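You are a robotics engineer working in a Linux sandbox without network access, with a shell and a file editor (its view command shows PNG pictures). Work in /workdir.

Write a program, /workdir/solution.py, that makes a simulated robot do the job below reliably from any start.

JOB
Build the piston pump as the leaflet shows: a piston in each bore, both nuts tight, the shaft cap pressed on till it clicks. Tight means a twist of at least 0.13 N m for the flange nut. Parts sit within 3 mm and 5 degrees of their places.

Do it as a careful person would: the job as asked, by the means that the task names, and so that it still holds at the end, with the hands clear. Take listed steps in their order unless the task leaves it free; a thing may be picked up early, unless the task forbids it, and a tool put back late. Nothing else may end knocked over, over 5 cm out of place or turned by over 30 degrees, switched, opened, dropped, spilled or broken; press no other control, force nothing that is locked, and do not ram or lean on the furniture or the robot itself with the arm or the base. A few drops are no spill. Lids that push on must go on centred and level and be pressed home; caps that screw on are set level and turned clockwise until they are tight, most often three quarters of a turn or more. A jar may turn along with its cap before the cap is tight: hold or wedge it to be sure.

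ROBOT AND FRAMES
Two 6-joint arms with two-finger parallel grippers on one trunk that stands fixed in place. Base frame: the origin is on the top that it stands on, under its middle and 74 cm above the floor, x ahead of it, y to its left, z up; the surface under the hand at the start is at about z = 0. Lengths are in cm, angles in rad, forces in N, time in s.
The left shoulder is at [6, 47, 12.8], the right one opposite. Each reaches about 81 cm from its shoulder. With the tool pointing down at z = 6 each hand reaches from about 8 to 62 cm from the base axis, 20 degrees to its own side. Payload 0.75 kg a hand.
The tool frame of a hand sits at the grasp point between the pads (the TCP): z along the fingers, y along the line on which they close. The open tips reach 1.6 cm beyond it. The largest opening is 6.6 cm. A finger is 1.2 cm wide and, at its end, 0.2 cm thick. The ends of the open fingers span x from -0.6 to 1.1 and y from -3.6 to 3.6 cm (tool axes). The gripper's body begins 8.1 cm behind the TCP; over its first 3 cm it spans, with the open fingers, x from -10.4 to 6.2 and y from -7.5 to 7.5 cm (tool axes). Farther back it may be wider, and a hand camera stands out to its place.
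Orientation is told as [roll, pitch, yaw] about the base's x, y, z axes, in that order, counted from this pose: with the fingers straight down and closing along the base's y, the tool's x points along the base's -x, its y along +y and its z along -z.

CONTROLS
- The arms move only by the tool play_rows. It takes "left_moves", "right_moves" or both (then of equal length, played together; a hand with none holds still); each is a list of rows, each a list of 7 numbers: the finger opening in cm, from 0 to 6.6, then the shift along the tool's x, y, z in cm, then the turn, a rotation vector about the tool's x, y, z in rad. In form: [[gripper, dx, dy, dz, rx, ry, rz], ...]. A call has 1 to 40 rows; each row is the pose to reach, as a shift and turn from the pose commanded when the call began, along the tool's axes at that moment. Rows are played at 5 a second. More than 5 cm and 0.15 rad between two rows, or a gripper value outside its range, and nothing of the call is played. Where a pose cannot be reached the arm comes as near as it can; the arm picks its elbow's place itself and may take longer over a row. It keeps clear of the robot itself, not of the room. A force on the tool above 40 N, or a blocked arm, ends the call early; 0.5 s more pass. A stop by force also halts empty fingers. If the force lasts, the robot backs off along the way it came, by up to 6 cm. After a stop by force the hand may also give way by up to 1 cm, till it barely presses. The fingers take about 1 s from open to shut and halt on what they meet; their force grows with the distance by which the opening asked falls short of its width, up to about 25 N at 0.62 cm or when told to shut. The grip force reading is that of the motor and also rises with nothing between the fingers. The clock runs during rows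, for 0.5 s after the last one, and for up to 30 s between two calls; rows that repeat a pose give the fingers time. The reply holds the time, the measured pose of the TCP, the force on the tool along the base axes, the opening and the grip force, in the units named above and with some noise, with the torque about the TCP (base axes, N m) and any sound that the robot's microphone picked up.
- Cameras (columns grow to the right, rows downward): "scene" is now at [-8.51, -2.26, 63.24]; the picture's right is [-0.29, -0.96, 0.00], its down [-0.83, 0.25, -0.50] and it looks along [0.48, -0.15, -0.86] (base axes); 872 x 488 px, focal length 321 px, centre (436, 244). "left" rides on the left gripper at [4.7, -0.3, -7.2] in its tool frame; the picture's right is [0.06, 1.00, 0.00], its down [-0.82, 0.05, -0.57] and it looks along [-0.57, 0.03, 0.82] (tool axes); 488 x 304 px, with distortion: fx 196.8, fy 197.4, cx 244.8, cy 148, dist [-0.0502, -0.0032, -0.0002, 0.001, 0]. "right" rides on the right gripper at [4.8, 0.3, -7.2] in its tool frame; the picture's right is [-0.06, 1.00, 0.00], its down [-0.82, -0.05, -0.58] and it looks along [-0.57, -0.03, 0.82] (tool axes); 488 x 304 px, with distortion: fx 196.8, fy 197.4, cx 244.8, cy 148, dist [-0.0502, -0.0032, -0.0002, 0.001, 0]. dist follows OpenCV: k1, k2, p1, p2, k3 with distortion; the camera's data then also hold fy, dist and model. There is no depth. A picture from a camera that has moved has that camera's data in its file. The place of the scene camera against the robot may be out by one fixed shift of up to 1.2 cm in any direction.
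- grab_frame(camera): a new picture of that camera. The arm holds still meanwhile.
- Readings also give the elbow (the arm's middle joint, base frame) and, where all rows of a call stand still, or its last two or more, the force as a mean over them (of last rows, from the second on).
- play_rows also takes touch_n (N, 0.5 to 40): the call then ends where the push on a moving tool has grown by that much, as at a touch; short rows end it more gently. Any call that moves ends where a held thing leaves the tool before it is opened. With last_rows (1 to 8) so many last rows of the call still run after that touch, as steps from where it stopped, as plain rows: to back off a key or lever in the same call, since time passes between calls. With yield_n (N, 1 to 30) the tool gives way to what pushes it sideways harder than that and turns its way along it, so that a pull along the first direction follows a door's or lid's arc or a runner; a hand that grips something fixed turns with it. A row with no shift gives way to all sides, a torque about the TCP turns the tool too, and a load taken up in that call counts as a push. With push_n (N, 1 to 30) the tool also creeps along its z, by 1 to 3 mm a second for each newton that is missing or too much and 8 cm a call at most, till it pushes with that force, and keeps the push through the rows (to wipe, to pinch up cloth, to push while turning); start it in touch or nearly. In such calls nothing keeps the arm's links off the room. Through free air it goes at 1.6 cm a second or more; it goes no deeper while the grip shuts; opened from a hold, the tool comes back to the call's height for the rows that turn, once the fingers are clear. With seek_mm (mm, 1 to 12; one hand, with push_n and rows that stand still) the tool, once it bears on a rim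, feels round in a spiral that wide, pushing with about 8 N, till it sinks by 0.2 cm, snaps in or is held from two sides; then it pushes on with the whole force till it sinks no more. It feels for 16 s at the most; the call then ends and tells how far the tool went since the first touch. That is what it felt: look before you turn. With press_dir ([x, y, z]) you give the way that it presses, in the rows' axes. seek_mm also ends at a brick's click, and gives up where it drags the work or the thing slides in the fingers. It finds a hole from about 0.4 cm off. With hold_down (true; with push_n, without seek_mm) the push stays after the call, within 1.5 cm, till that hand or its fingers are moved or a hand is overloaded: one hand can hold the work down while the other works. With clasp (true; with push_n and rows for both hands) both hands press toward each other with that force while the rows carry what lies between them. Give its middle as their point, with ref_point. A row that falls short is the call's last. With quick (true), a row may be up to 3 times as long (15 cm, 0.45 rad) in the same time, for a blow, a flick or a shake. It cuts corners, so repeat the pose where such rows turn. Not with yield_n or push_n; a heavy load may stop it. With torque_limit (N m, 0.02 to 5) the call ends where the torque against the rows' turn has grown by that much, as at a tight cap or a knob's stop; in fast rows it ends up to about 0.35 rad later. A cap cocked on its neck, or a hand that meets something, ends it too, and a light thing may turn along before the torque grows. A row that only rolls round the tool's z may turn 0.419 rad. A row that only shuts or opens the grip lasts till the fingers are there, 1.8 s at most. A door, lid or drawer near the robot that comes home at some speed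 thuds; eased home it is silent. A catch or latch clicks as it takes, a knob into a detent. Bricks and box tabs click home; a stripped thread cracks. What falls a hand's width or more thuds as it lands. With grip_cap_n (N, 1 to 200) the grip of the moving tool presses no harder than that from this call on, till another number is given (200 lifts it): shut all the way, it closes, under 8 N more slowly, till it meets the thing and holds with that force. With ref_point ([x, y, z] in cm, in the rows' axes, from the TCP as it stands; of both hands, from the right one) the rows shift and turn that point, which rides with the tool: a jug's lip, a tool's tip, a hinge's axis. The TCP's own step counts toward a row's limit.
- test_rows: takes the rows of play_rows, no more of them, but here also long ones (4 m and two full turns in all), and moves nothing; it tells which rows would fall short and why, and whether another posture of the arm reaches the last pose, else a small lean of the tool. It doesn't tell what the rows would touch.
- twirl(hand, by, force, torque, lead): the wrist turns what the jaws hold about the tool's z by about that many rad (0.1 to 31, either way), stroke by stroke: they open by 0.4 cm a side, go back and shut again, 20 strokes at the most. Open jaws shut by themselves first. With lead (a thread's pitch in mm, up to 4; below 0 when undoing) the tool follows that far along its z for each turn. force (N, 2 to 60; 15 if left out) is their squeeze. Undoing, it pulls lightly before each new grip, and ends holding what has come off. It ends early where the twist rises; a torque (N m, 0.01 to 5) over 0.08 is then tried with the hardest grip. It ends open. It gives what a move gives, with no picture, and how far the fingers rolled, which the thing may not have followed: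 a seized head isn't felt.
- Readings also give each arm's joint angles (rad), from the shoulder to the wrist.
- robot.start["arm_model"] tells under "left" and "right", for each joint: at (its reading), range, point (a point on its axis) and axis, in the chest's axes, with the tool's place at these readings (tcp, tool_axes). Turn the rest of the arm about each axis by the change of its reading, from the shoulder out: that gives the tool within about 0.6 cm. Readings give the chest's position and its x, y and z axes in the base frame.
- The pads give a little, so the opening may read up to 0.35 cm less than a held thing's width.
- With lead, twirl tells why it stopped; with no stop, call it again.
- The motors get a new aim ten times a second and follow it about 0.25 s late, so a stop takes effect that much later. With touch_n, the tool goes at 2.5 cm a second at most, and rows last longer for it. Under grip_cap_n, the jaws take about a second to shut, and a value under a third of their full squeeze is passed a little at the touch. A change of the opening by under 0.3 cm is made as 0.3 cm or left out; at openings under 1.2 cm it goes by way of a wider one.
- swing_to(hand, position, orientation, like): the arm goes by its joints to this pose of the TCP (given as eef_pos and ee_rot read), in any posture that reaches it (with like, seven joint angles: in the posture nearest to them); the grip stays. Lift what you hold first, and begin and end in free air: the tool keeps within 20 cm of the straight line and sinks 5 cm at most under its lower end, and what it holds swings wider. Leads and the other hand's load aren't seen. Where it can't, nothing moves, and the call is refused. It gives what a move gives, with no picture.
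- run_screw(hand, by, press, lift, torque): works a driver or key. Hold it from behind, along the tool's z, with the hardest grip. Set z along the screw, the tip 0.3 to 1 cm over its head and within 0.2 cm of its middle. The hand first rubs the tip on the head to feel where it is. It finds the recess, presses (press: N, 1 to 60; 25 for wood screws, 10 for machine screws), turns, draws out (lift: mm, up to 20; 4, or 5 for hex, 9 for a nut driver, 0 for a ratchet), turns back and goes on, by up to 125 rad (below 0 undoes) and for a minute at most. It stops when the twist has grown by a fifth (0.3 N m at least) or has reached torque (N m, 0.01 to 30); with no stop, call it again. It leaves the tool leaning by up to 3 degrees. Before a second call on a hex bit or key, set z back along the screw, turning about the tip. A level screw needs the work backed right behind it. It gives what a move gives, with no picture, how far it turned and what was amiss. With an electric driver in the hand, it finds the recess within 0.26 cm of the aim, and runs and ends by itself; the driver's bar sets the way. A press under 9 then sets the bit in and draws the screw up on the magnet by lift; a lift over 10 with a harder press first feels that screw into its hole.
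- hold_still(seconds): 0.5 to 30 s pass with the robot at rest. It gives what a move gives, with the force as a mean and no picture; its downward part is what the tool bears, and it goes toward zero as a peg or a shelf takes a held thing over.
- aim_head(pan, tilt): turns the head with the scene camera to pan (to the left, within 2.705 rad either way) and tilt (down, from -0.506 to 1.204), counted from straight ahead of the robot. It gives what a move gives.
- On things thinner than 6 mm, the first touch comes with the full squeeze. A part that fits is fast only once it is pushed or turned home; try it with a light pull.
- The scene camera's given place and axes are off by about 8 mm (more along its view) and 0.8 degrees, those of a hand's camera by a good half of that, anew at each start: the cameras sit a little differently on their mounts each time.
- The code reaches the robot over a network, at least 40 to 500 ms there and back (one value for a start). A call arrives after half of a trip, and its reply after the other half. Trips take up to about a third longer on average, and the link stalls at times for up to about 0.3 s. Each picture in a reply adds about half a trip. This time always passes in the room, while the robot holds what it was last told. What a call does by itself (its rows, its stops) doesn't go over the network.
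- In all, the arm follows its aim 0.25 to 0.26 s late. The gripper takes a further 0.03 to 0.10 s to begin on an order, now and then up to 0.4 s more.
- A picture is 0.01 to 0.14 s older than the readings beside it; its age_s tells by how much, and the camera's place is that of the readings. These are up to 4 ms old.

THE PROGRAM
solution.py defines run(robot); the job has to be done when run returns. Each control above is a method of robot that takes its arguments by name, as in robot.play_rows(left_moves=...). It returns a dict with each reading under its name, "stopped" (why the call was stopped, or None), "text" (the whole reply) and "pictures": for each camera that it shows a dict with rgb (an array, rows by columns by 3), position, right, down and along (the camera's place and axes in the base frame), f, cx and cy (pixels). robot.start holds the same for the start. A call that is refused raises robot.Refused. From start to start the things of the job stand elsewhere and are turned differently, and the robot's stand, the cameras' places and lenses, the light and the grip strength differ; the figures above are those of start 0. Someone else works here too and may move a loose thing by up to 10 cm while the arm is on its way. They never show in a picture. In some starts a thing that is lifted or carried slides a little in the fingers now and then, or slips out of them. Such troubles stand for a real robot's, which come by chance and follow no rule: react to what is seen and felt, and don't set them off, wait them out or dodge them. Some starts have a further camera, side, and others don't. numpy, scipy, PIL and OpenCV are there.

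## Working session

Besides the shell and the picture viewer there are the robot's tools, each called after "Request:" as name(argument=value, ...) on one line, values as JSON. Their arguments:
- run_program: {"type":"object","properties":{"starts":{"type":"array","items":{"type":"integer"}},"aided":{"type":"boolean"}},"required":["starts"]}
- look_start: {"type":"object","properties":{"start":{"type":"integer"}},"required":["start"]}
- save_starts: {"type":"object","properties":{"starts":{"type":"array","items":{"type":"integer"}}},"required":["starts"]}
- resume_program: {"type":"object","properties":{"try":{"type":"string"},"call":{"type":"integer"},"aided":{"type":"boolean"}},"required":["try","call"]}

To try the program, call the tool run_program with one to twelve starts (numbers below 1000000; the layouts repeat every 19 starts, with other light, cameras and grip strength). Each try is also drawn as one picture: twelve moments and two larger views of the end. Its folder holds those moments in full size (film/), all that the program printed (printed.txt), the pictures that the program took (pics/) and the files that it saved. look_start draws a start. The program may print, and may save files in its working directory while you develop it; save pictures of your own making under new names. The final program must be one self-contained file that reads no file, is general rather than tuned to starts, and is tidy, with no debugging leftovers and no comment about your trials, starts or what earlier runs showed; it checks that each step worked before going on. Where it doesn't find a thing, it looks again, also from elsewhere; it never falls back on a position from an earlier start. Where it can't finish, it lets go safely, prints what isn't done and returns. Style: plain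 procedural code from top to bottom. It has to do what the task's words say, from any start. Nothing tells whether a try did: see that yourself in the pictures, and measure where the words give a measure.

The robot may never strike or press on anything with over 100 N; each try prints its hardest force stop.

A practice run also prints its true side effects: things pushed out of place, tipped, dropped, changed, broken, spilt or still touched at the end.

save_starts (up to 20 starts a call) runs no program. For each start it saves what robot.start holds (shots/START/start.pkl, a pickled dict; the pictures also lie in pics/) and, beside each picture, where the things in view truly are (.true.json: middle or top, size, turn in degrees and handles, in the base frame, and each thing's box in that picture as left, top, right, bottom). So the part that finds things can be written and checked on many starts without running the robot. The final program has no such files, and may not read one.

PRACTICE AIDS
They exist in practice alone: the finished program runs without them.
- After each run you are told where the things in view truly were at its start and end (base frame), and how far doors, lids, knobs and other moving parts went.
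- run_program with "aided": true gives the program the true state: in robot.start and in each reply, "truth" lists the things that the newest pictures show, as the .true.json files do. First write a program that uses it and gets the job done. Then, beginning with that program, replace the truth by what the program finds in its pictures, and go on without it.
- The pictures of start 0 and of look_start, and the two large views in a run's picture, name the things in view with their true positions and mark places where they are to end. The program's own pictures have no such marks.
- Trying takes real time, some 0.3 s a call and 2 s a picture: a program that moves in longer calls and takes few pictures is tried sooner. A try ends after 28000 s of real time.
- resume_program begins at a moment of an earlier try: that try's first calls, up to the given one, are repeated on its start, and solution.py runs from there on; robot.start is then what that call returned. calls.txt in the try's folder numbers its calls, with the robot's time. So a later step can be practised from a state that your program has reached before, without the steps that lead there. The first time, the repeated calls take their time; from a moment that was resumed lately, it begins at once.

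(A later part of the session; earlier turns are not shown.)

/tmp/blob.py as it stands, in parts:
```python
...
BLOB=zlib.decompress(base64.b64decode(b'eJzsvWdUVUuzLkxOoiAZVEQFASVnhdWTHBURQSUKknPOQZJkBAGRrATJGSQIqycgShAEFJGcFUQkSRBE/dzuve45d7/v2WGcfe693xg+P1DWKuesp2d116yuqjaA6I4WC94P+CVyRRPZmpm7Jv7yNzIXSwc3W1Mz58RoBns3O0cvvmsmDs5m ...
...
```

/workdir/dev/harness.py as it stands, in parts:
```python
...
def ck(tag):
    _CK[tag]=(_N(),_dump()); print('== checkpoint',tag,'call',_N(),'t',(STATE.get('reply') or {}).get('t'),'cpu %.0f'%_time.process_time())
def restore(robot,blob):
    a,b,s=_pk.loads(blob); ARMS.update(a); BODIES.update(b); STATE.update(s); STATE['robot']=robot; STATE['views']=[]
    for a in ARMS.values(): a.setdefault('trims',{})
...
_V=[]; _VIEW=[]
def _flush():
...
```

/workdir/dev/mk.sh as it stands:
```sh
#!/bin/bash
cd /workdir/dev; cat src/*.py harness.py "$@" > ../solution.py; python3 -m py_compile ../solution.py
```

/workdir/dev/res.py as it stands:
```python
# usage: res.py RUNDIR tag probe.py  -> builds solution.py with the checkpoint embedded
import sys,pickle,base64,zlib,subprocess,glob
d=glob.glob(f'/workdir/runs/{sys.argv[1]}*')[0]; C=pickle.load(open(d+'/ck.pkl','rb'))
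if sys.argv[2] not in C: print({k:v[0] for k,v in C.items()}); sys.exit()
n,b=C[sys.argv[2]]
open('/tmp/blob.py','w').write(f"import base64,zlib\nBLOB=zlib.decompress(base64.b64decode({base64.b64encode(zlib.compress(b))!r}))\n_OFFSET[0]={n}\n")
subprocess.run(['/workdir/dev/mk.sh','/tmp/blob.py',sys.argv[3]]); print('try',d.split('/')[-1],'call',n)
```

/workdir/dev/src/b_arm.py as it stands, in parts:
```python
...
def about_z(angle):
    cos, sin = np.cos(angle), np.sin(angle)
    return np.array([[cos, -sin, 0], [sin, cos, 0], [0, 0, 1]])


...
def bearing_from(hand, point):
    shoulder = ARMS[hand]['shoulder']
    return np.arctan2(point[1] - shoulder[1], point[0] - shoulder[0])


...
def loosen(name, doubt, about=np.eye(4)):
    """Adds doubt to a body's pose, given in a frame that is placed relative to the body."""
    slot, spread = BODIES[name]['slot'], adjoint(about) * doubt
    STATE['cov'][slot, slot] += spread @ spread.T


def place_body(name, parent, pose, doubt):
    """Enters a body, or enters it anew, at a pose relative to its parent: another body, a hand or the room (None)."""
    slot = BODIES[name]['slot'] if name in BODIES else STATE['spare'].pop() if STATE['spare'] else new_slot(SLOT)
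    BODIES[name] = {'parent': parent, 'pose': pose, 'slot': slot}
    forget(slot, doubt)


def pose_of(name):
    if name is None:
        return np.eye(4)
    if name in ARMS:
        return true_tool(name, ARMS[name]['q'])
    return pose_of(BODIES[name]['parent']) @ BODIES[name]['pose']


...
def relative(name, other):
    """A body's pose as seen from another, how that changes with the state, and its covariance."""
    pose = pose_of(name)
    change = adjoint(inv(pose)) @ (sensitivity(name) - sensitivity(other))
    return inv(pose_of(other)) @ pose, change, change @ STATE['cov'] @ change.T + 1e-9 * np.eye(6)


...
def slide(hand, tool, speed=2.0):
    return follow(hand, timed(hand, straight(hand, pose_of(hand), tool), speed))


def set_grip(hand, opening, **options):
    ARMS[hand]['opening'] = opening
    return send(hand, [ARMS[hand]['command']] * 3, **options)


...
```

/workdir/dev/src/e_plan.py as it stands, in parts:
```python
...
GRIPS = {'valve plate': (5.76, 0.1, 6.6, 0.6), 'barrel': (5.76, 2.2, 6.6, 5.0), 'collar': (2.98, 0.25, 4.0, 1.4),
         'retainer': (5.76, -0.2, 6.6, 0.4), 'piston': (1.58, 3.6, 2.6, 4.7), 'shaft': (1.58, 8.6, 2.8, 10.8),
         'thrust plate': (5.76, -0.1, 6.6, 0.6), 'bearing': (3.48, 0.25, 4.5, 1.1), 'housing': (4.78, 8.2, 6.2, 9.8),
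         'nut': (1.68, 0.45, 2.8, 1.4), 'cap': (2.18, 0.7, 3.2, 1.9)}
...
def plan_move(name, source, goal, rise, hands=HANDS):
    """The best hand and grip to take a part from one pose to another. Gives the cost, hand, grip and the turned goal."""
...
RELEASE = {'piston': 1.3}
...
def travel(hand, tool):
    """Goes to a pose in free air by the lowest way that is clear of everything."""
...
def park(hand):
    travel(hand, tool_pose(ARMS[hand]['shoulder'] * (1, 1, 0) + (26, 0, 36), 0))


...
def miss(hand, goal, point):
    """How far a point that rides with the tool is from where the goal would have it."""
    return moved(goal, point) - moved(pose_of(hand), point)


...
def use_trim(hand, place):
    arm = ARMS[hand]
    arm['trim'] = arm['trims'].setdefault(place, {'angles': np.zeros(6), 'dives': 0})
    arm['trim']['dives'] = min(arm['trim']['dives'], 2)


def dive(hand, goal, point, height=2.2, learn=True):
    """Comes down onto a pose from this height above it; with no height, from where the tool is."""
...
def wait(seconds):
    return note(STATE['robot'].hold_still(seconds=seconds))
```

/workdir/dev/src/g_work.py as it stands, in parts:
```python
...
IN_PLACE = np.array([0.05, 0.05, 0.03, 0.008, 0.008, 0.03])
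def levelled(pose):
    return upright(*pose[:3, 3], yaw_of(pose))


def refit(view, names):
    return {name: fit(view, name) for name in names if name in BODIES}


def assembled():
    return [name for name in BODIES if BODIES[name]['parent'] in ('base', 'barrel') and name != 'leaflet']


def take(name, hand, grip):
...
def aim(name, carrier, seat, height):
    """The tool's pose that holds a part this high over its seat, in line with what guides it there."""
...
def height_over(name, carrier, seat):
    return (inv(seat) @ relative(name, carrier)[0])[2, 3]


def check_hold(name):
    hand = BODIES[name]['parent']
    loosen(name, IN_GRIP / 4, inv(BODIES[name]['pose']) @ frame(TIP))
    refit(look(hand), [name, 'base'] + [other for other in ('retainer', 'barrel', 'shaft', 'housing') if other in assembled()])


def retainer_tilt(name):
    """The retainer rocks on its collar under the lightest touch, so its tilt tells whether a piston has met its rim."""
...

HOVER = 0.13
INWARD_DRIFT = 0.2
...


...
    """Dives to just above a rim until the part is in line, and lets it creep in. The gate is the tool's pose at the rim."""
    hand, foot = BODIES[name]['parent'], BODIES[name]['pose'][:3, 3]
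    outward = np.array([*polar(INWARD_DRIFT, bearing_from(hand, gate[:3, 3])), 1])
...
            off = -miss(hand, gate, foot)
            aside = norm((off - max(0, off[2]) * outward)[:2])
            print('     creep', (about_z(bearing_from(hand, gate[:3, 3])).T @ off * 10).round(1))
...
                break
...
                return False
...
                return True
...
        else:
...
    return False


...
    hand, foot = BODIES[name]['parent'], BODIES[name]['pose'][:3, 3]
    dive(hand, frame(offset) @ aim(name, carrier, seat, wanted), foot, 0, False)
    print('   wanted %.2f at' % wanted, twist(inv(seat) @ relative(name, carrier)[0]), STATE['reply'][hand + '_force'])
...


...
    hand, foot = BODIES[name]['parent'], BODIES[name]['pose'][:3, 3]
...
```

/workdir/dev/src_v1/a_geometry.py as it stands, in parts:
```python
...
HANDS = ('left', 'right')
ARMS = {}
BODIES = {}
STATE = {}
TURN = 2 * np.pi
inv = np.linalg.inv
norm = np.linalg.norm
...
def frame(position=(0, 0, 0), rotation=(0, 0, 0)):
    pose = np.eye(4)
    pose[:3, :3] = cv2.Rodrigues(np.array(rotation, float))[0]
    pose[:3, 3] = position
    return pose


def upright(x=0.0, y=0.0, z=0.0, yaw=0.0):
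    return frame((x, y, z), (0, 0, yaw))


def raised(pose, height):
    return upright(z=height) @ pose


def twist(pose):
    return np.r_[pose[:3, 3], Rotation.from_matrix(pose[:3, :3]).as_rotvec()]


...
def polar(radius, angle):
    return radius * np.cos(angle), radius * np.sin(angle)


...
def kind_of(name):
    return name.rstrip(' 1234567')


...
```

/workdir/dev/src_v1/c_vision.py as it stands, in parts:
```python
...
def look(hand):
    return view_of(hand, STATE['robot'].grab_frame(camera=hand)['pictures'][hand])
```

Request:
resume_program(try="020_start0", call=174)

```text
start 0: the program ran to its end; ended at 509 s after 161 calls; force stops 0; side effects: pump piston is still touched; pump piston does not stay where it was left; picture: runs/027_start0/film.png
truly, at the start (base frame, cm): valve plate middle [43.1, 32.2, 2.7], turned -99.0 degrees; cylinder barrel middle [9.4, -13.6, 2.5], turned -91.0 degrees; guide collar middle [19.4, -20.8, 1.9], turned -91.0 degrees; retainer plate middle [41.8, 23.8, 2.6], turned -99.0 degrees; piston middle [5.6, 26.7, 3.6], turned -106.0 degrees; piston middle [4.5, 22.9, 3.6], turned -106.0 degrees; piston middle [3.4, 19.0, 3.6], turned -106.0 degrees; piston middle [2.3, 15.2, 3.6], turned -106.0 degrees; piston middle [8.9, 23.7, 3.6], turned -106.0 degrees; piston middle [7.8, 19.9, 3.6], turned -106.0 degrees; piston middle [6.7, 16.0, 3.6], turned -106.0 degrees; drive shaft middle [19.2, -31.8, 6.6], turned -91.0 degrees; thrust plate middle [40.5, 15.4, 2.7], turned -99.0 degrees; shaft bearing middle [19.1, -26.3, 1.8], turned -91.0 degrees; pump housing middle [31.3, -31.8, 4.9], turned -99.0 degrees; flange nut middle [14.6, -20.7, 1.9], turned -91.0 degrees
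truly, at the end (base frame, cm): valve plate middle [23.5, 0.0, 4.3], turned -88.0 degrees; cylinder barrel middle [23.5, 0.0, 7.1], turned -89.0 degrees; guide collar middle [23.5, 0.1, 9.3], turned -88.0 degrees; retainer plate middle [23.4, 0.1, 9.8], turned -123.0 degrees; piston middle [25.1, 1.1, 13.3], turned 12.0 degrees; piston middle [4.5, 22.9, 3.6], turned -106.0 degrees; piston middle [3.4, 19.0, 3.6], turned -106.0 degrees; piston middle [2.3, 15.2, 3.6], turned -106.0 degrees; piston middle [8.9, 23.7, 3.6], turned -106.0 degrees; piston middle [7.8, 19.9, 3.6], turned -106.0 degrees; piston middle [6.7, 16.0, 3.6], turned -106.0 degrees; drive shaft middle [19.2, -31.8, 6.6], turned -91.0 degrees; thrust plate middle [40.5, 15.4, 2.7], turned -99.0 degrees; shaft bearing middle [19.1, -26.3, 1.8], turned -91.0 degrees; pump housing middle [31.3, -31.8, 4.9], turned -99.0 degrees; flange nut middle [14.6, -20.7, 1.9], turned -91.0 degrees
 0.004 -0.004 -0.002]
     tilt merit 0.86 [-0.    -0.009  0.007 -0.006  0.002 -0.002]
     creep [-0.5  0.1 -2.2]
  look 316
    fit retainer     0.85/0.93 [ 0.006  0.009  0.019  0.004 -0.008 -0.002]
     tilt merit 0.85 [-0.003 -0.014  0.011 -0.007  0.006 -0.002]
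RESULT (0, 0.11) in
    dive 317 [-0.1  0.2 -0.4] rot [-1. -2.  1.] n 41 trim [-0.  4. -4.  0.  7. -2.]
  look 318
    fit piston 1     0.57/0.90 [ 0.018  0.014 -0.012  0.003 -0.001  0.   ]
    fit base         0.72/0.59 [ 0.004 -0.008  0.001 -0.    -0.     0.001]
    fit retainer     0.84/0.93 [0.003 0.011 0.004 0.    0.001 0.028]
OFFSET tool (0, -0.11) pump radial/tang [ 0.016 -0.109] top 4.43 ret [-0.059  0.127  4.982  0.013  0.    -2.385]
    dive 319 [ 0.7 -0.3 -0.1] rot [ 2. -0.  1.] n 42 trim [ 0.  4. -3.  1.  7. -3.]
     creep [ 0.9 -0.3  1.2]
    dive 320 [ 0.5 -0.3  0.5] rot [ 0. -1.  1.] n 43 trim [ 0.  3. -2.  1.  6. -3.]
     creep [ 0.7 -0.3  1.8]
    dive 321 [-0.4 -0.1  0.6] rot [ 2. -1.  1.] n 44 trim [-0.  4. -3.  1.  7. -3.]
     creep [-0.2 -0.1  1.9]
    dive 322 [-0.4 -0.1  0.5] rot [ 2. -1.  1.] n 45 trim [-0.  5. -4.  2.  7. -4.]
     creep [-0.2 -0.1  1.8]
    dive 323 [ 0.1 -0.  -0.5] rot [-1.  1.  1.] n 46 trim [-0.  5. -4.  2.  8. -4.]
     creep [ 0.4 -0.   0.8]
     creep [ 0.1  0.1 -0.1]
  look 325
    fit retainer     0.83/0.94 [0.007 0.009 0.009 0.003 0.005 0.006]
     tilt merit 0.83 [-0.001 -0.003  0.017  0.    -0.006  0.006]
     creep [-0.3 -0.1 -0.6]
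  look 327
    fit retainer     0.85/0.94 [ 0.004  0.007 -0.01   0.004  0.006  0.006]
     tilt merit 0.85 [ 0.     0.001  0.001 -0.    -0.007  0.006]
     creep [-0.1 -0.1 -1.2]
  look 329
    fit retainer     0.84/0.94 [-0.007 -0.013 -0.01   0.009  0.003  0.004]
     tilt merit 0.84 [ 0.     0.02   0.    -0.007 -0.007  0.004]
     creep [-0.2 -0.  -1.6]
  look 331
    fit retainer     0.85/0.93 [-0.005 -0.011  0.004  0.002 -0.002  0.001]
     tilt merit 0.85 [-0.001  0.013  0.002 -0.003  0.001  0.001]
     creep [-0.5 -0.1 -2.1]
  look 333
    fit retainer     0.83/0.94 [ 0.009 -0.019 -0.013  0.004  0.001  0.002]
     tilt merit 0.83 [-0.017  0.016 -0.008 -0.003 -0.003  0.002]
RESULT (0, -0.11) in
    dive 334 [ 0.1 -0.  -0.2] rot [1. 1. 1.] n 47 trim [-0.  5. -5.  1.  8. -4.]
  look 335
    fit piston 1     0.61/0.90 [ 0.026 -0.002 -0.012 -0.001 -0.003 -0.001]
    fit base         0.69/0.61 [ 0.002 -0.017 -0.008 -0.     0.    -0.001]
    fit retainer     0.87/0.95 [ 0.012 -0.006 -0.003  0.     0.     0.   ]
```

```bash
cd /workdir; grep -v -E "fit (base|barrel|retainer)|look" runs/027_start0/printed.txt | cut -c1-130 | head -190
```

```text
  travel 175 miss [ 0.016 -0.103 -0.062] lead [  3  -6 -15  -2   3  -2] [-4.0, 9.8, -4.4]
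    fit piston 1     0.61/0.93 [ 0.033  0.01  -0.014 -0.001 -0.001 -0.   ]
    dive 177 [ 0.5 -0.   0.7] rot [ 7.  1. -1.] n 1 trim [-1.  5. -6.  1.  8.  0.]
    dive 178 [0.6 0.2 0.4] rot [ 2. -1.  1.] n 2 trim [-1.  5. -5.  2.  8. -1.]
    dive 179 [0.3 0.1 0.3] rot [ 0. -2.  1.] n 3 trim [-1.  4. -4.  2.  7. -1.]
    fit piston 1     0.56/0.90 [-0.009 -0.009 -0.004 -0.003  0.002  0.   ]
OFFSET tool (0, 0) pump radial/tang [0. 0.] top 4.43 ret [-0.041  0.02   4.978  0.007 -0.006 -2.698]
    dive 181 [0.8 0.3 0.5] rot [1. 2. 1.] n 4 trim [-1.  4. -3.  2.  7. -1.]
     creep [1.  0.3 1.8]
    dive 182 [-0.1 -0.3 -0.2] rot [-1.  1.  3.] n 5 trim [-1.  4. -3.  2.  7. -2.]
     creep [ 0.2 -0.3  1.1]
    dive 183 [-0.9  0.1  0.7] rot [1. 2. 3.] n 6 trim [-1.  6. -5.  1.  8. -2.]
     creep [-0.6  0.1  2. ]
    dive 184 [-0.3  0.1 -0.1] rot [-1.  3.  3.] n 7 trim [-1.  6. -5.  1.  8. -2.]
     creep [-0.   0.1  1.2]
     creep [-0.2  0.2 -0.2]
     tilt merit 0.83 [-0.009 -0.     0.007  0.004 -0.002  0.004]
     creep [-0.5  0.1 -0.7]
     tilt merit 0.82 [ 0.002 -0.012  0.008  0.006  0.008  0.002]
     creep [-0.8  0.  -1.1]
     tilt merit 0.84 [ 0.004 -0.011  0.008  0.011  0.001  0.004]
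     creep [-0.9 -0.  -1.5]
     tilt merit 0.83 [-0.01   0.008  0.004  0.013 -0.005  0.003]
     creep [-0.9 -0.1 -1.9]
     tilt merit 0.84 [-0.01   0.01   0.001  0.012 -0.001  0.002]
     creep [-1.1 -0.  -2.4]
     tilt merit 0.84 [ 0.008  0.    -0.     0.011 -0.002  0.005]
RESULT (0, 0) in
    dive 197 [ 0.4 -0.4 -0.3] rot [-1.  1. -1.] n 8 trim [-0.  5. -5.  0.  8. -2.]
    fit piston 1     0.55/0.90 [ 0.002  0.004 -0.005 -0.     0.002  0.   ]
OFFSET tool (0.06, 0) pump radial/tang [-0.059 -0.009] top 4.43 ret [-0.012  0.071  4.983  0.007 -0.004 -2.595]
    dive 199 [-0.4 -0.3 -0.5] rot [-0. -1. -2.] n 9 trim [-0.  5. -5.  0.  8. -1.]
     creep [-0.1 -0.3  0.8]
    dive 200 [ 0.2 -0.1 -0.3] rot [-2. -2. -2.] n 10 trim [-0.  5. -4.  1.  7. -1.]
     creep [ 0.4 -0.1  1. ]
     creep [-0.1 -0.  -0. ]
     tilt merit 0.86 [ 0.009  0.001  0.006  0.003 -0.004  0.008]
     creep [-0.1 -0.2 -0.7]
     tilt merit 0.85 [-0.011  0.017  0.006  0.008 -0.007  0.007]
     creep [-0.4 -0.3 -1.2]
     tilt merit 0.85 [ 0.009  0.033 -0.005  0.01  -0.017  0.007]
     creep [-0.6 -0.2 -1.7]
     tilt merit 0.84 [ 0.002  0.038 -0.002  0.007 -0.019  0.01 ]
     creep [-0.6 -0.  -2.1]
     tilt merit 0.84 [-0.004  0.022  0.002  0.009 -0.013  0.01 ]
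RESULT (0.06, 0) in
    dive 211 [-0.7 -0.7 -0.5] rot [-2. -2. -1.] n 11 trim [-0.  5. -5.  1.  7. -1.]
    fit piston 1     0.54/0.93 [-0.006 -0.013 -0.003 -0.003  0.001  0.   ]
OFFSET tool (-0.06, 0) pump radial/tang [0.059 0.009] top 4.43 ret [-0.061  0.116  4.982  0.009 -0.003 -2.571]
    dive 213 [0.5 0.1 0.8] rot [-2.  1. -1.] n 12 trim [ 0.  4. -2.  1.  5. -0.]
     creep [0.8 0.1 2.1]
    dive 214 [ 0.1  0.  -1. ] rot [-2.  1. -1.] n 13 trim [ 0.  3. -2.  0.  5.  0.]
     creep [0.4 0.  0.3]
    dive 215 [-0.1 -0.1  0.2] rot [-0.  1. -1.] n 14 trim [ 0.  3. -2. -0.  5.  1.]
     creep [ 0.1 -0.1  1.5]
     creep [-0.2  0.2  0.1]
     creep [-0.3  0.3 -0.3]
     tilt merit 0.83 [-0.014  0.019 -0.013  0.005  0.004 -0.   ]
     creep [-0.7  0.3 -1. ]
     tilt merit 0.85 [-0.024  0.018 -0.012  0.006 -0.     0.003]
     creep [-0.8  0.4 -1.5]
     tilt merit 0.84 [-0.03   0.018 -0.011  0.007  0.002  0.005]
     creep [-0.9  0.4 -1.9]
     tilt merit 0.84 [-0.02   0.001  0.003  0.006  0.002  0.002]
     creep [-1.1  0.4 -2.2]
     tilt merit 0.84 [-0.022  0.004 -0.005  0.011  0.004  0.002]
RESULT (-0.06, 0) in
    dive 227 [-0.8  0.7 -0.1] rot [ 2.  0. -2.] n 15 trim [-0.  5. -5.  0.  7.  1.]
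    fit piston 1     0.58/0.93 [-0.    -0.009  0.001 -0.002  0.     0.   ]
OFFSET tool (0, 0.06) pump radial/tang [-0.009  0.059] top 4.43 ret [-0.04   0.135  4.984  0.009 -0.002 -2.513]
    dive 229 [ 0.6  0.3 -0.4] rot [ 0. -1. -4.] n 16 trim [-0.  4. -4.  0.  7.  2.]
     creep [0.8 0.3 0.9]
    dive 230 [0.6 0.3 0.3] rot [2. 2. 2.] n 17 trim [-0.  4. -4.  0.  7.  1.]
     creep [0.9 0.3 1.6]
    dive 231 [ 0.4 -0.   0. ] rot [ 0. -0.  2.] n 18 trim [-0.  4. -3.  0.  7.  1.]
     creep [ 0.6 -0.   1.3]
    dive 232 [-0.   0.   0.1] rot [-2.  0.  1.] n 19 trim [-0.  3. -2. -0.  6.  0.]
     creep [0.2 0.  1.4]
     creep [-0.1  0.3  0. ]
    dive 234 [-0.4 -0.4 -0. ] rot [ 2. -0.  2.] n 20 trim [-0.  4. -4.  0.  7. -0.]
     creep [-0.1 -0.4  1.3]
    dive 235 [ 0.1 -0.3  0.1] rot [ 3. -0.  2.] n 21 trim [-0.  5. -4.  1.  8. -1.]
     creep [ 0.4 -0.3  1.4]
     creep [-0.3 -0.   0.2]
     creep [-0.6 -0.1 -0.3]
     tilt merit 0.85 [-0.026  0.017  0.007  0.005  0.004  0.005]
     creep [-0.5 -0.2 -0.9]
     tilt merit 0.86 [-0.021  0.029  0.011  0.003  0.002  0.006]
     creep [-0.7 -0.2 -1.5]
     tilt merit 0.87 [-0.031  0.02   0.009  0.01   0.001  0.006]
     creep [-0.8 -0.3 -1.9]
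     tilt merit 0.86 [-0.03   0.019  0.019  0.005 -0.001  0.005]
     creep [-0.9 -0.3 -2. ]
     tilt merit 0.87 [-0.033  0.018  0.015  0.006 -0.003  0.005]
     creep [-0.6 -0.3 -2.2]
     tilt merit 0.87 [-0.016  0.029  0.007  0.006  0.003  0.006]
RESULT (0, 0.06) in
    dive 249 [ 0.2 -0.2 -0.4] rot [ 1. -1.  1.] n 22 trim [-0.  4. -4.  1.  8. -1.]
    fit piston 1     0.47/0.95 [ 0.011  0.023 -0.012  0.004 -0.001  0.001]
OFFSET tool (0, -0.06) pump radial/tang [ 0.009 -0.059] top 4.43 ret [-0.034  0.144  4.983  0.01  -0.001 -2.464]
    dive 251 [-0.3  0.1  0.1] rot [0. 1. 3.] n 23 trim [-0.  5. -5.  1.  8. -2.]
     creep [-0.1  0.1  1.4]
    dive 252 [0.3 0.1 0.1] rot [-2.  0.  3.] n 24 trim [-0.  4. -4.  0.  7. -2.]
     creep [0.6 0.1 1.4]
    dive 253 [ 0.2  0.1 -0.4] rot [0. 1. 1.] n 25 trim [-0.  4. -4.  0.  8. -2.]
     creep [0.5 0.1 0.9]
     creep [ 0.2 -0.2 -0.2]
     tilt merit 0.85 [-0.006 -0.004 -0.001  0.005 -0.001  0.003]
     creep [ 0.  -0.  -0.7]
     tilt merit 0.85 [-0.004 -0.008 -0.011  0.005 -0.008  0.004]
     creep [-0.1 -0.1 -1.4]
     tilt merit 0.85 [-0.024  0.003 -0.004  0.006 -0.004  0.004]
     creep [-0.3 -0.1 -1.9]
     tilt merit 0.84 [-0.023  0.001 -0.005  0.005 -0.004  0.004]
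     creep [-0.5 -0.2 -2.1]
     tilt merit 0.85 [-0.009 -0.016 -0.013  0.005 -0.002  0.001]
RESULT (0, -0.06) in
    dive 264 [ 0.1 -0.4 -0.3] rot [-1. -2.  1.] n 26 trim [-0.  4. -3.  0.  7. -2.]
    fit piston 1     0.52/0.93 [ 0.015  0.019 -0.014  0.004 -0.001  0.001]
OFFSET tool (0.11, 0) pump radial/tang [-0.109 -0.016] top 4.43 ret [-0.035  0.146  4.981  0.01  -0.001 -2.463]
    dive 266 [-0.3  0.2  0.1] rot [-0. -1. -0.] n 27 trim [-0.  4. -3.  1.  7. -2.]
     creep [0.  0.2 1.4]
    dive 267 [-0.1  0.4  0.5] rot [-1.  1.  2.] n 28 trim [-0.  4. -3.  0.  6. -3.]
     creep [0.2 0.4 1.8]
    dive 268 [-0.   0.3  0.3] rot [-1.  1.  2.] n 29 trim [-0.  3. -3. -0.  6. -3.]
     creep [0.2 0.3 1.6]
     creep [-0.3  0.   0. ]
     creep [-0.4  0.1 -0.4]
     tilt merit 0.86 [-0.011  0.017 -0.002  0.001 -0.005  0.001]
     creep [-0.8  0.1 -0.8]
     tilt merit 0.86 [-0.004  0.018 -0.004  0.005 -0.004  0.002]
     creep [-0.8 -0.  -1.3]
     tilt merit 0.87 [-0.005 -0.013  0.01  -0.004  0.001  0.002]
     creep [-0.9 -0.  -1.4]
     tilt merit 0.86 [-0.013 -0.004  0.018 -0.001  0.001  0.006]
     creep [-0.8  0.  -1.6]
     tilt merit 0.86 [-0.014 -0.003  0.017 -0.    -0.001  0.005]
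     creep [-0.7  0.1 -1.7]
     tilt merit 0.85 [-0.015 -0.001  0.003  0.002 -0.006  0.008]
     creep [-0.7  0.2 -1.9]
     tilt merit 0.86 [-0.023 -0.012 -0.006  0.003 -0.002  0.008]
     creep [-0.5  0.2 -2.4]
     tilt merit 0.86 [-0.03  -0.011 -0.003  0.001  0.003  0.009]
RESULT (0.11, 0) in
    dive 286 [ 0.  -0.4 -0.9] rot [ 1. -3. -0.] n 30 trim [-0.  3. -3.  1.  6. -4.]
    fit piston 1     0.55/0.93 [ 0.002  0.002 -0.009  0.     0.001  0.   ]
OFFSET tool (-0.11, 0) pump radial/tang [0.109 0.016] top 4.43 ret [-0.071  0.124  4.981  0.011 -0.    -2.431]
    dive 288 [ 0.3 -0.7  0.9] rot [ 0. -2. -1.] n 31 trim [-0.  3. -1.  1.  5. -3.]
     creep [ 0.6 -0.7  2.2]
    dive 289 [ 0.  -0.8  1.2] rot [ 4. -1. -1.] n 32 trim [-0.  4. -2.  2.  6. -3.]
     creep [ 0.3 -0.8  2.5]
    dive 290 [-0.6 -0.3  0.4] rot [ 1.  0. -1.] n 33 trim [-0.  5. -3.  2.  6. -2.]
     creep [-0.4 -0.3  1.7]
    dive 291 [-0.2  0.1  0.4] rot [-1.  1. -1.] n 34 trim [ 0.  5. -3.  1.  6. -2.]
     creep [0.1 0.1 1.7]
     creep [-0.4 -0.3  0.2]
    dive 293 [ 0.1 -0.1 -0. ] rot [ 1.  0. -1.] n 35 trim [ 0.  5. -3.  1.  6. -2.]
     creep [ 0.4 -0.1  1.3]
     creep [-0.1 -0.2 -0.7]
     tilt merit 0.84 [ 0.001 -0.01  -0.016  0.003 -0.015  0.005]
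     creep [-0.4 -0.3 -1.6]
     tilt merit 0.84 [ 0.021 -0.017  0.001  0.003  0.002  0.006]
     creep [-0.6 -0.3 -2.1]
     tilt merit 0.84 [ 0.017  0.025 -0.001  0.001  0.005  0.004]
RESULT (-0.11, 0) in
    dive 300 [ 0.4  0.4 -0.8] rot [-0. -1.  1.] n 36 trim [-0.  4. -3.  1.  6. -2.]
    fit piston 1     0.52/0.93 [ 0.015  0.018 -0.018  0.004 -0.001  0.001]
OFFSET tool (0, 0.11) pump radial/tang [-0.016  0.109] top 4.43 ret [-0.063  0.136  4.981  0.012  0.    -2.413]
    dive 302 [ 0.5  0.3 -0.1] rot [-1.  1.  0.] n 37 trim [-0.  4. -2.  1.  6. -2.]
     creep [0.7 0.3 1.2]
    dive 303 [-0.2 -0.2 -0.1] rot [-1. -1.  0.] n 38 trim [-0.  3. -2.  1.  5. -2.]
     creep [ 0.  -0.2  1.2]
     creep [-0.4 -0.   0.2]
    dive 305 [-0.4  0.3 -0. ] rot [-0.  3.  0.] n 39 trim [ 0.  4. -3.  0.  6. -2.]
     creep [-0.2  0.3  1.3]
    dive 306 [ 0.2  0.  -0.8] rot [0. 1. 0.] n 40 trim [ 0.  4. -4.  0.  7. -2.]
     creep [0.4 0.  0.5]
     creep [-0.   0.  -0.3]
     tilt merit 0.84 [-0.007  0.006  0.006 -0.008  0.004 -0.   ]
     creep [-0.1  0.  -0.7]
     tilt merit 0.84 [-0.016  0.003 -0.003 -0.004  0.005  0.001]
     creep [-0.3  0.1 -1.4]
     tilt merit 0.85 [-0.011  0.003  0.003 -0.005  0.001 -0.   ]
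     creep [-0.5  0.1 -1.9]
     tilt merit 0.86 [-0.    -0.009  0.007 -0.006  0.002 -0.002]
     creep [-0.5  0.1 -2.2]
     tilt merit 0.85 [-0.003 -0.014  0.011 -0.007  0.006 -0.002]
RESULT (0, 0.11) in
    dive 317 [-0.1  0.2 -0.4] rot [-1. -2.  1.] n 41 trim [-0.  4. -4.  0.  7. -2.]
    fit piston 1     0.57/0.90 [ 0.018  0.014 -0.012  0.003 -0.001  0.   ]
```

```bash
cd /workdir/dev; python3 - <<'E'
s=open('src/g_work.py').read()
old=s[s.index('HOVER = 0.13'):]
new='''HOVER = 0.13
INWARD_DRIFT = 0.2
# For each kind of part: the heights over its seat at which it meets a rim, and how closely it has to be in line there.
GATES = {'valve plate': ((1.6,), 0.1), 'barrel': ((1.0,), 0.05), 'collar': ((1.0,), 0.045), 'retainer': ((0.5,), 0.04),
         'piston': ((4.43, 3.05), 0.04), 'shaft': ((4.0,), 0.05), 'thrust plate': ((6.15,), 0.08), 'bearing': ((5.55,), 0.06),
         'housing': ((6.85, 4.6, 3.0), 0.06), 'nut': ((1.8,), 0.05), 'cap': ((1.5,), 0.05)}


def creep_in(name, gate, rise, watch):
    """Dives to just above a rim until the part is in line, and lets it creep in. The gate is the tool's pose at the rim."""
    hand, foot = BODIES[name]['parent'], BODIES[name]['pose'][:3, 3]
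    outward = np.array([*polar(INWARD_DRIFT, bearing_from(hand, gate[:3, 3])), 1])
    for attempt in range(10):
        from_above = -miss(hand, gate, foot)[2] > rise and rise < 1
        dive(hand, frame(HOVER * outward) @ gate, foot, 0 if from_above else rise, not from_above)
        for _ in range(12):
            off = -miss(hand, gate, foot)
            aside = norm((off - max(0, off[2]) * outward)[:2])
            print('     creep', (about_z(bearing_from(hand, gate[:3, 3])).T @ off * 10).round(1))
            if off[2] > 0 and aside > GATES[kind_of(name)][1] * (1 + attempt / 8) or off[2] > HOVER + 0.14:
                break
            if watch and off[2] < -0.04 and retainer_tilt(name) > 0.04:
                return False
            if off[2] < -(0.2 if watch else 0.07):
                return True
            wait(np.clip((off[2] + 0.06) * 22 - 0.7, 0.8, 3))
        else:
            return not watch
    return False


def lower(name, carrier, seat, wanted, offset):
    """Carries on downward, and tells whether the part has followed."""
    hand, foot = BODIES[name]['parent'], BODIES[name]['pose'][:3, 3]
    dive(hand, frame(offset) @ aim(name, carrier, seat, wanted), foot, 0, False)
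    print('   wanted %.2f at' % wanted, twist(inv(seat) @ relative(name, carrier)[0]), STATE['reply'][hand + '_force'])
    return height_over(name, carrier, seat) < max(wanted, 0) + 0.33


def pass_gate(name, carrier, seat, level, first):
    hand, foot = BODIES[name]['parent'], BODIES[name]['pose'][:3, 3]
    rocks, rise = first and kind_of(name) == 'piston', 2.2 if first else 0.7
    for attempt in range(9):
        offset = (*polar(0.075 * np.sqrt(attempt), 2.4 * attempt), 0)
        if creep_in(name, frame(offset) @ aim(name, carrier, seat, level), rise, rocks):
            if rocks or lower(name, carrier, seat, level - 0.65, offset):
                return True
        print('   STUCK')
        dive(hand, aim(name, carrier, seat, level + 0.45), foot, rise - 0.3, False)
        loosen_stack()
        check_hold(name)
    return False


def loosen_stack():
    for other in ('retainer', 'barrel', 'shaft'):
        if other in assembled():
            loosen(other, IN_PLACE * (0.5, 0.5, 0, 0.5, 0.5, 2 if other == 'retainer' else 0.5))


def put(name, carrier, seat):
    hand, kind = BODIES[name]['parent'], kind_of(name)
    arm, foot, levels = ARMS[hand], BODIES[name]['pose'][:3, 3], GATES[kind][0]
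    entry = ENTRY.get(kind, levels[0])
    travel(hand, aim(name, carrier, seat, entry + 3.0))
    check_hold(name)
    use_trim(hand, kind)
    dive(hand, aim(name, carrier, seat, entry + 0.8), foot)
    check_hold(name)
    for level in levels:
        if height_over(name, carrier, seat) > level + 2.5:
            lower(name, carrier, seat, level + 1.2, (0, 0, 0))
            check_hold(name)
        if not pass_gate(name, carrier, seat, level, level == levels[0]):
            return False
    if kind in ('nut', 'cap'):
        return True
    wanted = RELEASE.get(kind, -0.05)
    while height_over(name, carrier, seat) > wanted + 0.35:
        if not lower(name, carrier, seat, max(wanted, height_over(name, carrier, seat) - 1.6), (0, 0, 0)):
            print('   JAMMED')
            return False
    set_grip(hand, GRIPS[kind][2])
    arm['held'] = None
    place_body(name, carrier, seat, IN_PLACE * ((0.5, 0.5, 1, 2.5, 2.5, 1) if kind == 'shaft' else 1))
    slide(hand, raised(pose_of(hand), max(3, entry + 1)), 1.0)
    loosen_stack()
    refit(look(hand), ['base', name] + [other for other in ('retainer', 'barrel', 'shaft') if other in assembled() and other != name])
    print('   rests at', twist(inv(seat) @ BODIES[name]['pose']))
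    return True


ENTRY = {'housing': 12.4}


def move(name, carrier, seat):
    entry = ENTRY.get(kind_of(name), GATES[kind_of(name)][0][0])
    cost, hand, grip, goal = plan_move(name, levelled(pose_of(name)), levelled(pose_of(carrier)) @ seat, entry + 2.6)
    print('MOVE', name, hand, 'cost %.2f tilt %.2f' % (cost, np.arccos(-grip[2, 2])))
    other = HANDS[hand == 'left']
    if STATE.get('busy') == other:
        park(other)
    STATE['busy'] = hand
    take(name, hand, grip)
    ck(name + ' taken')
    done = put(name, carrier, inv(levelled(pose_of(carrier))) @ goal)
    ck(name)
    return done
'''
open('src/g_work.py','w').write(s.replace(old,new))
E
cat > p3.py <<'E'
def main(robot):
    restore(robot,BLOB); _V.append(1)
    for k,b in enumerate((0,3,5,1,4,6,2)):
        if not move(f'piston {k+1}','barrel',upright(*polar(2.1,b*TURN/7),0.95)): return _flush()
    for a in (('shaft','barrel',upright(z=1.0)),('thrust plate','barrel',upright(z=5.65)),('bearing','barrel',upright(z=6.25)),('housing','base',upright(z=4))):
        if not move(*a): break
    _flush()
E
python3 res.py 008 retainer p3.py
```

```text
try 008_start0 call 166
```

Request:
resume_program(try="008_start0", call=166)

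```text
start 0: the program ran to its end; ended at 377 s after 80 calls; force stops 0; side effects: pump piston is still touched; picture: runs/028_start0/film.png
truly, at the start (base frame, cm): valve plate middle [43.1, 32.2, 2.7], turned -99.0 degrees; cylinder barrel middle [9.4, -13.6, 2.5], turned -91.0 degrees; guide collar middle [19.4, -20.8, 1.9], turned -91.0 degrees; retainer plate middle [41.8, 23.8, 2.6], turned -99.0 degrees; piston middle [5.6, 26.7, 3.6], turned -106.0 degrees; piston middle [4.5, 22.9, 3.6], turned -106.0 degrees; piston middle [3.4, 19.0, 3.6], turned -106.0 degrees; piston middle [2.3, 15.2, 3.6], turned -106.0 degrees; piston middle [8.9, 23.7, 3.6], turned -106.0 degrees; piston middle [7.8, 19.9, 3.6], turned -106.0 degrees; piston middle [6.7, 16.0, 3.6], turned -106.0 degrees; drive shaft middle [19.2, -31.8, 6.6], turned -91.0 degrees; thrust plate middle [40.5, 15.4, 2.7], turned -99.0 degrees; shaft bearing middle [19.1, -26.3, 1.8], turned -91.0 degrees; pump housing middle [31.3, -31.8, 4.9], turned -99.0 degrees; flange nut middle [14.6, -20.7, 1.9], turned -91.0 degrees
truly, at the end (base frame, cm): valve plate middle [23.5, 0.0, 4.3], turned -88.0 degrees; cylinder barrel middle [23.5, 0.0, 7.1], turned -89.0 degrees; guide collar middle [23.4, 0.0, 9.3], turned -89.0 degrees; retainer plate middle [23.7, 0.0, 9.8], turned -102.0 degrees; piston middle [25.3, 1.1, 11.2], turned -88.0 degrees; piston middle [4.5, 22.9, 3.6], turned -106.0 degrees; piston middle [3.4, 19.0, 3.6], turned -106.0 degrees; piston middle [2.3, 15.2, 3.6], turned -106.0 degrees; piston middle [8.9, 23.7, 3.6], turned -106.0 degrees; piston middle [7.8, 19.9, 3.6], turned -106.0 degrees; piston middle [6.7, 16.0, 3.6], turned -106.0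 degrees; drive shaft middle [19.2, -31.8, 6.6], turned -91.0 degrees; thrust plate middle [40.5, 15.4, 2.7], turned -99.0 degrees; shaft bearing middle [19.1, -26.3, 1.8], turned -91.0 degrees; pump housing middle [31.3, -31.8, 4.9], turned -99.0 degrees; flange nut middle [14.6, -20.7, 1.9], turned -91.0 degrees
1.1]
    dive 230 [0.2 0.3 5.2] rot [ 7.  1. -0.] n 27 trim [-2.  6. -1. -1.  6. -1.]
   wanted 2.40 at [ 0.067  0.027  2.917  0.    -0.02   0.   ] [2.4, -4.4, 17.9]
   STUCK
    dive 231 [-1.5 -0.8 -2.4] rot [-6. -2.  0.] n 27 trim [-2.  6. -1. -1.  6. -1.]
  look 232
    fit piston 1     0.30/0.62 [ 0.006 -0.055 -0.008 -0.01  -0.002 -0.001]
    fit base         0.83/0.27 [-0.005 -0.006 -0.016  0.    -0.001  0.   ]
    fit retainer     0.42/0.62 [ 0.06  -0.02   0.     0.004 -0.001 -0.135]
    fit barrel       0.58/0.19 [0.02  0.006 0.005 0.004 0.002 0.007]
    dive 233 [-0.6 -1.5 -2.6] rot [-3. -4.  3.] n 28 trim [-2.  6. -2. -1.  7. -1.]
     creep [-0.4 -1.5 -1.3]
    dive 234 [ 0.7 -1.1  4.9] rot [6. 1. 2.] n 28 trim [-2.  6. -2. -1.  7. -1.]
   wanted 2.40 at [-0.06  -0.001  2.888  0.001 -0.022 -0.002] [0.0, -2.6, 14.4]
   STUCK
    dive 235 [-1.2 -0.2 -3.6] rot [-8. -5.  2.] n 28 trim [-2.  6. -2. -1.  7. -1.]
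  look 236
    fit piston 1     0.25/0.62 [ 0.008 -0.054  0.007 -0.009 -0.001 -0.   ]
    fit base         0.78/0.28 [-0.018  0.01  -0.007  0.001 -0.001 -0.   ]
    fit retainer     0.48/0.63 [-0.078  0.062 -0.005 -0.009 -0.012  0.071]
    fit barrel       0.51/0.19 [ 0.031 -0.006 -0.003 -0.001 -0.002  0.01 ]
    dive 237 [-0.8 -0.  -1.4] rot [-3. -2.  0.] n 29 trim [-2.  5. -3. -1.  7. -1.]
     creep [-0.6 -0.  -0.1]
     creep [-0.9 -0.2 -0.9]
    dive 239 [ 0.5 -0.1  4.9] rot [ 4. -1.  0.] n 29 trim [-2.  5. -3. -1.  7. -1.]
   wanted 2.40 at [-0.011 -0.168  2.899  0.004 -0.022  0.   ] [2.4, -3.1, 16.9]
   STUCK
    dive 240 [-0.6 -1.5 -0.8] rot [-3. -3.  2.] n 29 trim [-2.  5. -3. -1.  7. -1.]
  look 241
    fit piston 1     0.21/0.62 [-0.014  0.025 -0.017  0.005 -0.001  0.   ]
    fit base         0.82/0.27 [ 0.001 -0.006 -0.005  0.     0.    -0.   ]
    fit retainer     0.42/0.65 [ 0.046  0.061  0.005 -0.003 -0.006  0.033]
    fit barrel       0.58/0.20 [-0.011  0.018 -0.001 -0.003  0.008  0.008]
    dive 242 [-0.7 -1.6 -1.4] rot [-7. -2.  3.] n 30 trim [-1.  4. -2. -1.  5. -1.]
     creep [-0.4 -1.6 -0.1]
     creep [-0.4 -1.7 -0.6]
     creep [-0.7 -1.7 -1.1]
    dive 245 [ 0.1 -0.   2.1] rot [-3.  2.  1.] n 30 trim [-1.  4. -2. -1.  5. -1.]
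   wanted 2.40 at [ 0.065  0.076  2.641  0.016 -0.014 -0.001] [0.0, -3.9, 7.4]
    dive 246 [ 2.4  0.8 11.9] rot [15.  8.  1.] n 30 trim [-1.  4. -2. -1.  5. -1.]
   wanted 1.30 at [ 0.162  0.083  2.519  0.019 -0.033 -0.001] [2.1, -4.8, 19.6]
   JAMMED
== checkpoint piston 1 call 246 t 376.7 cpu 3
```

```bash
cd /workdir; grep -E "MOVE|wanted|STUCK|JAMMED|rests|==|STOP|TEXT|grip|Error" runs/028_start0/printed.txt | cut -c1-150 | head -120
```

```text
MOVE piston 1 left cost 0.51 tilt 0.00
  grip 172 0 -> width 1.43 force 24.6 dq [ 0  1  1  0 -2  0] [-0.2, 0.8, 10.5]
== checkpoint piston 1 taken call 174 t 252.3 cpu 1
   STUCK
   STUCK
   STUCK
   wanted 2.40 at [ 0.067  0.027  2.917  0.    -0.02   0.   ] [2.4, -4.4, 17.9]
   STUCK
   wanted 2.40 at [-0.06  -0.001  2.888  0.001 -0.022 -0.002] [0.0, -2.6, 14.4]
   STUCK
   wanted 2.40 at [-0.011 -0.168  2.899  0.004 -0.022  0.   ] [2.4, -3.1, 16.9]
   STUCK
   wanted 2.40 at [ 0.065  0.076  2.641  0.016 -0.014 -0.001] [0.0, -3.9, 7.4]
   wanted 1.30 at [ 0.162  0.083  2.519  0.019 -0.033 -0.001] [2.1, -4.8, 19.6]
   JAMMED
== checkpoint piston 1 call 246 t 376.7 cpu 3
```

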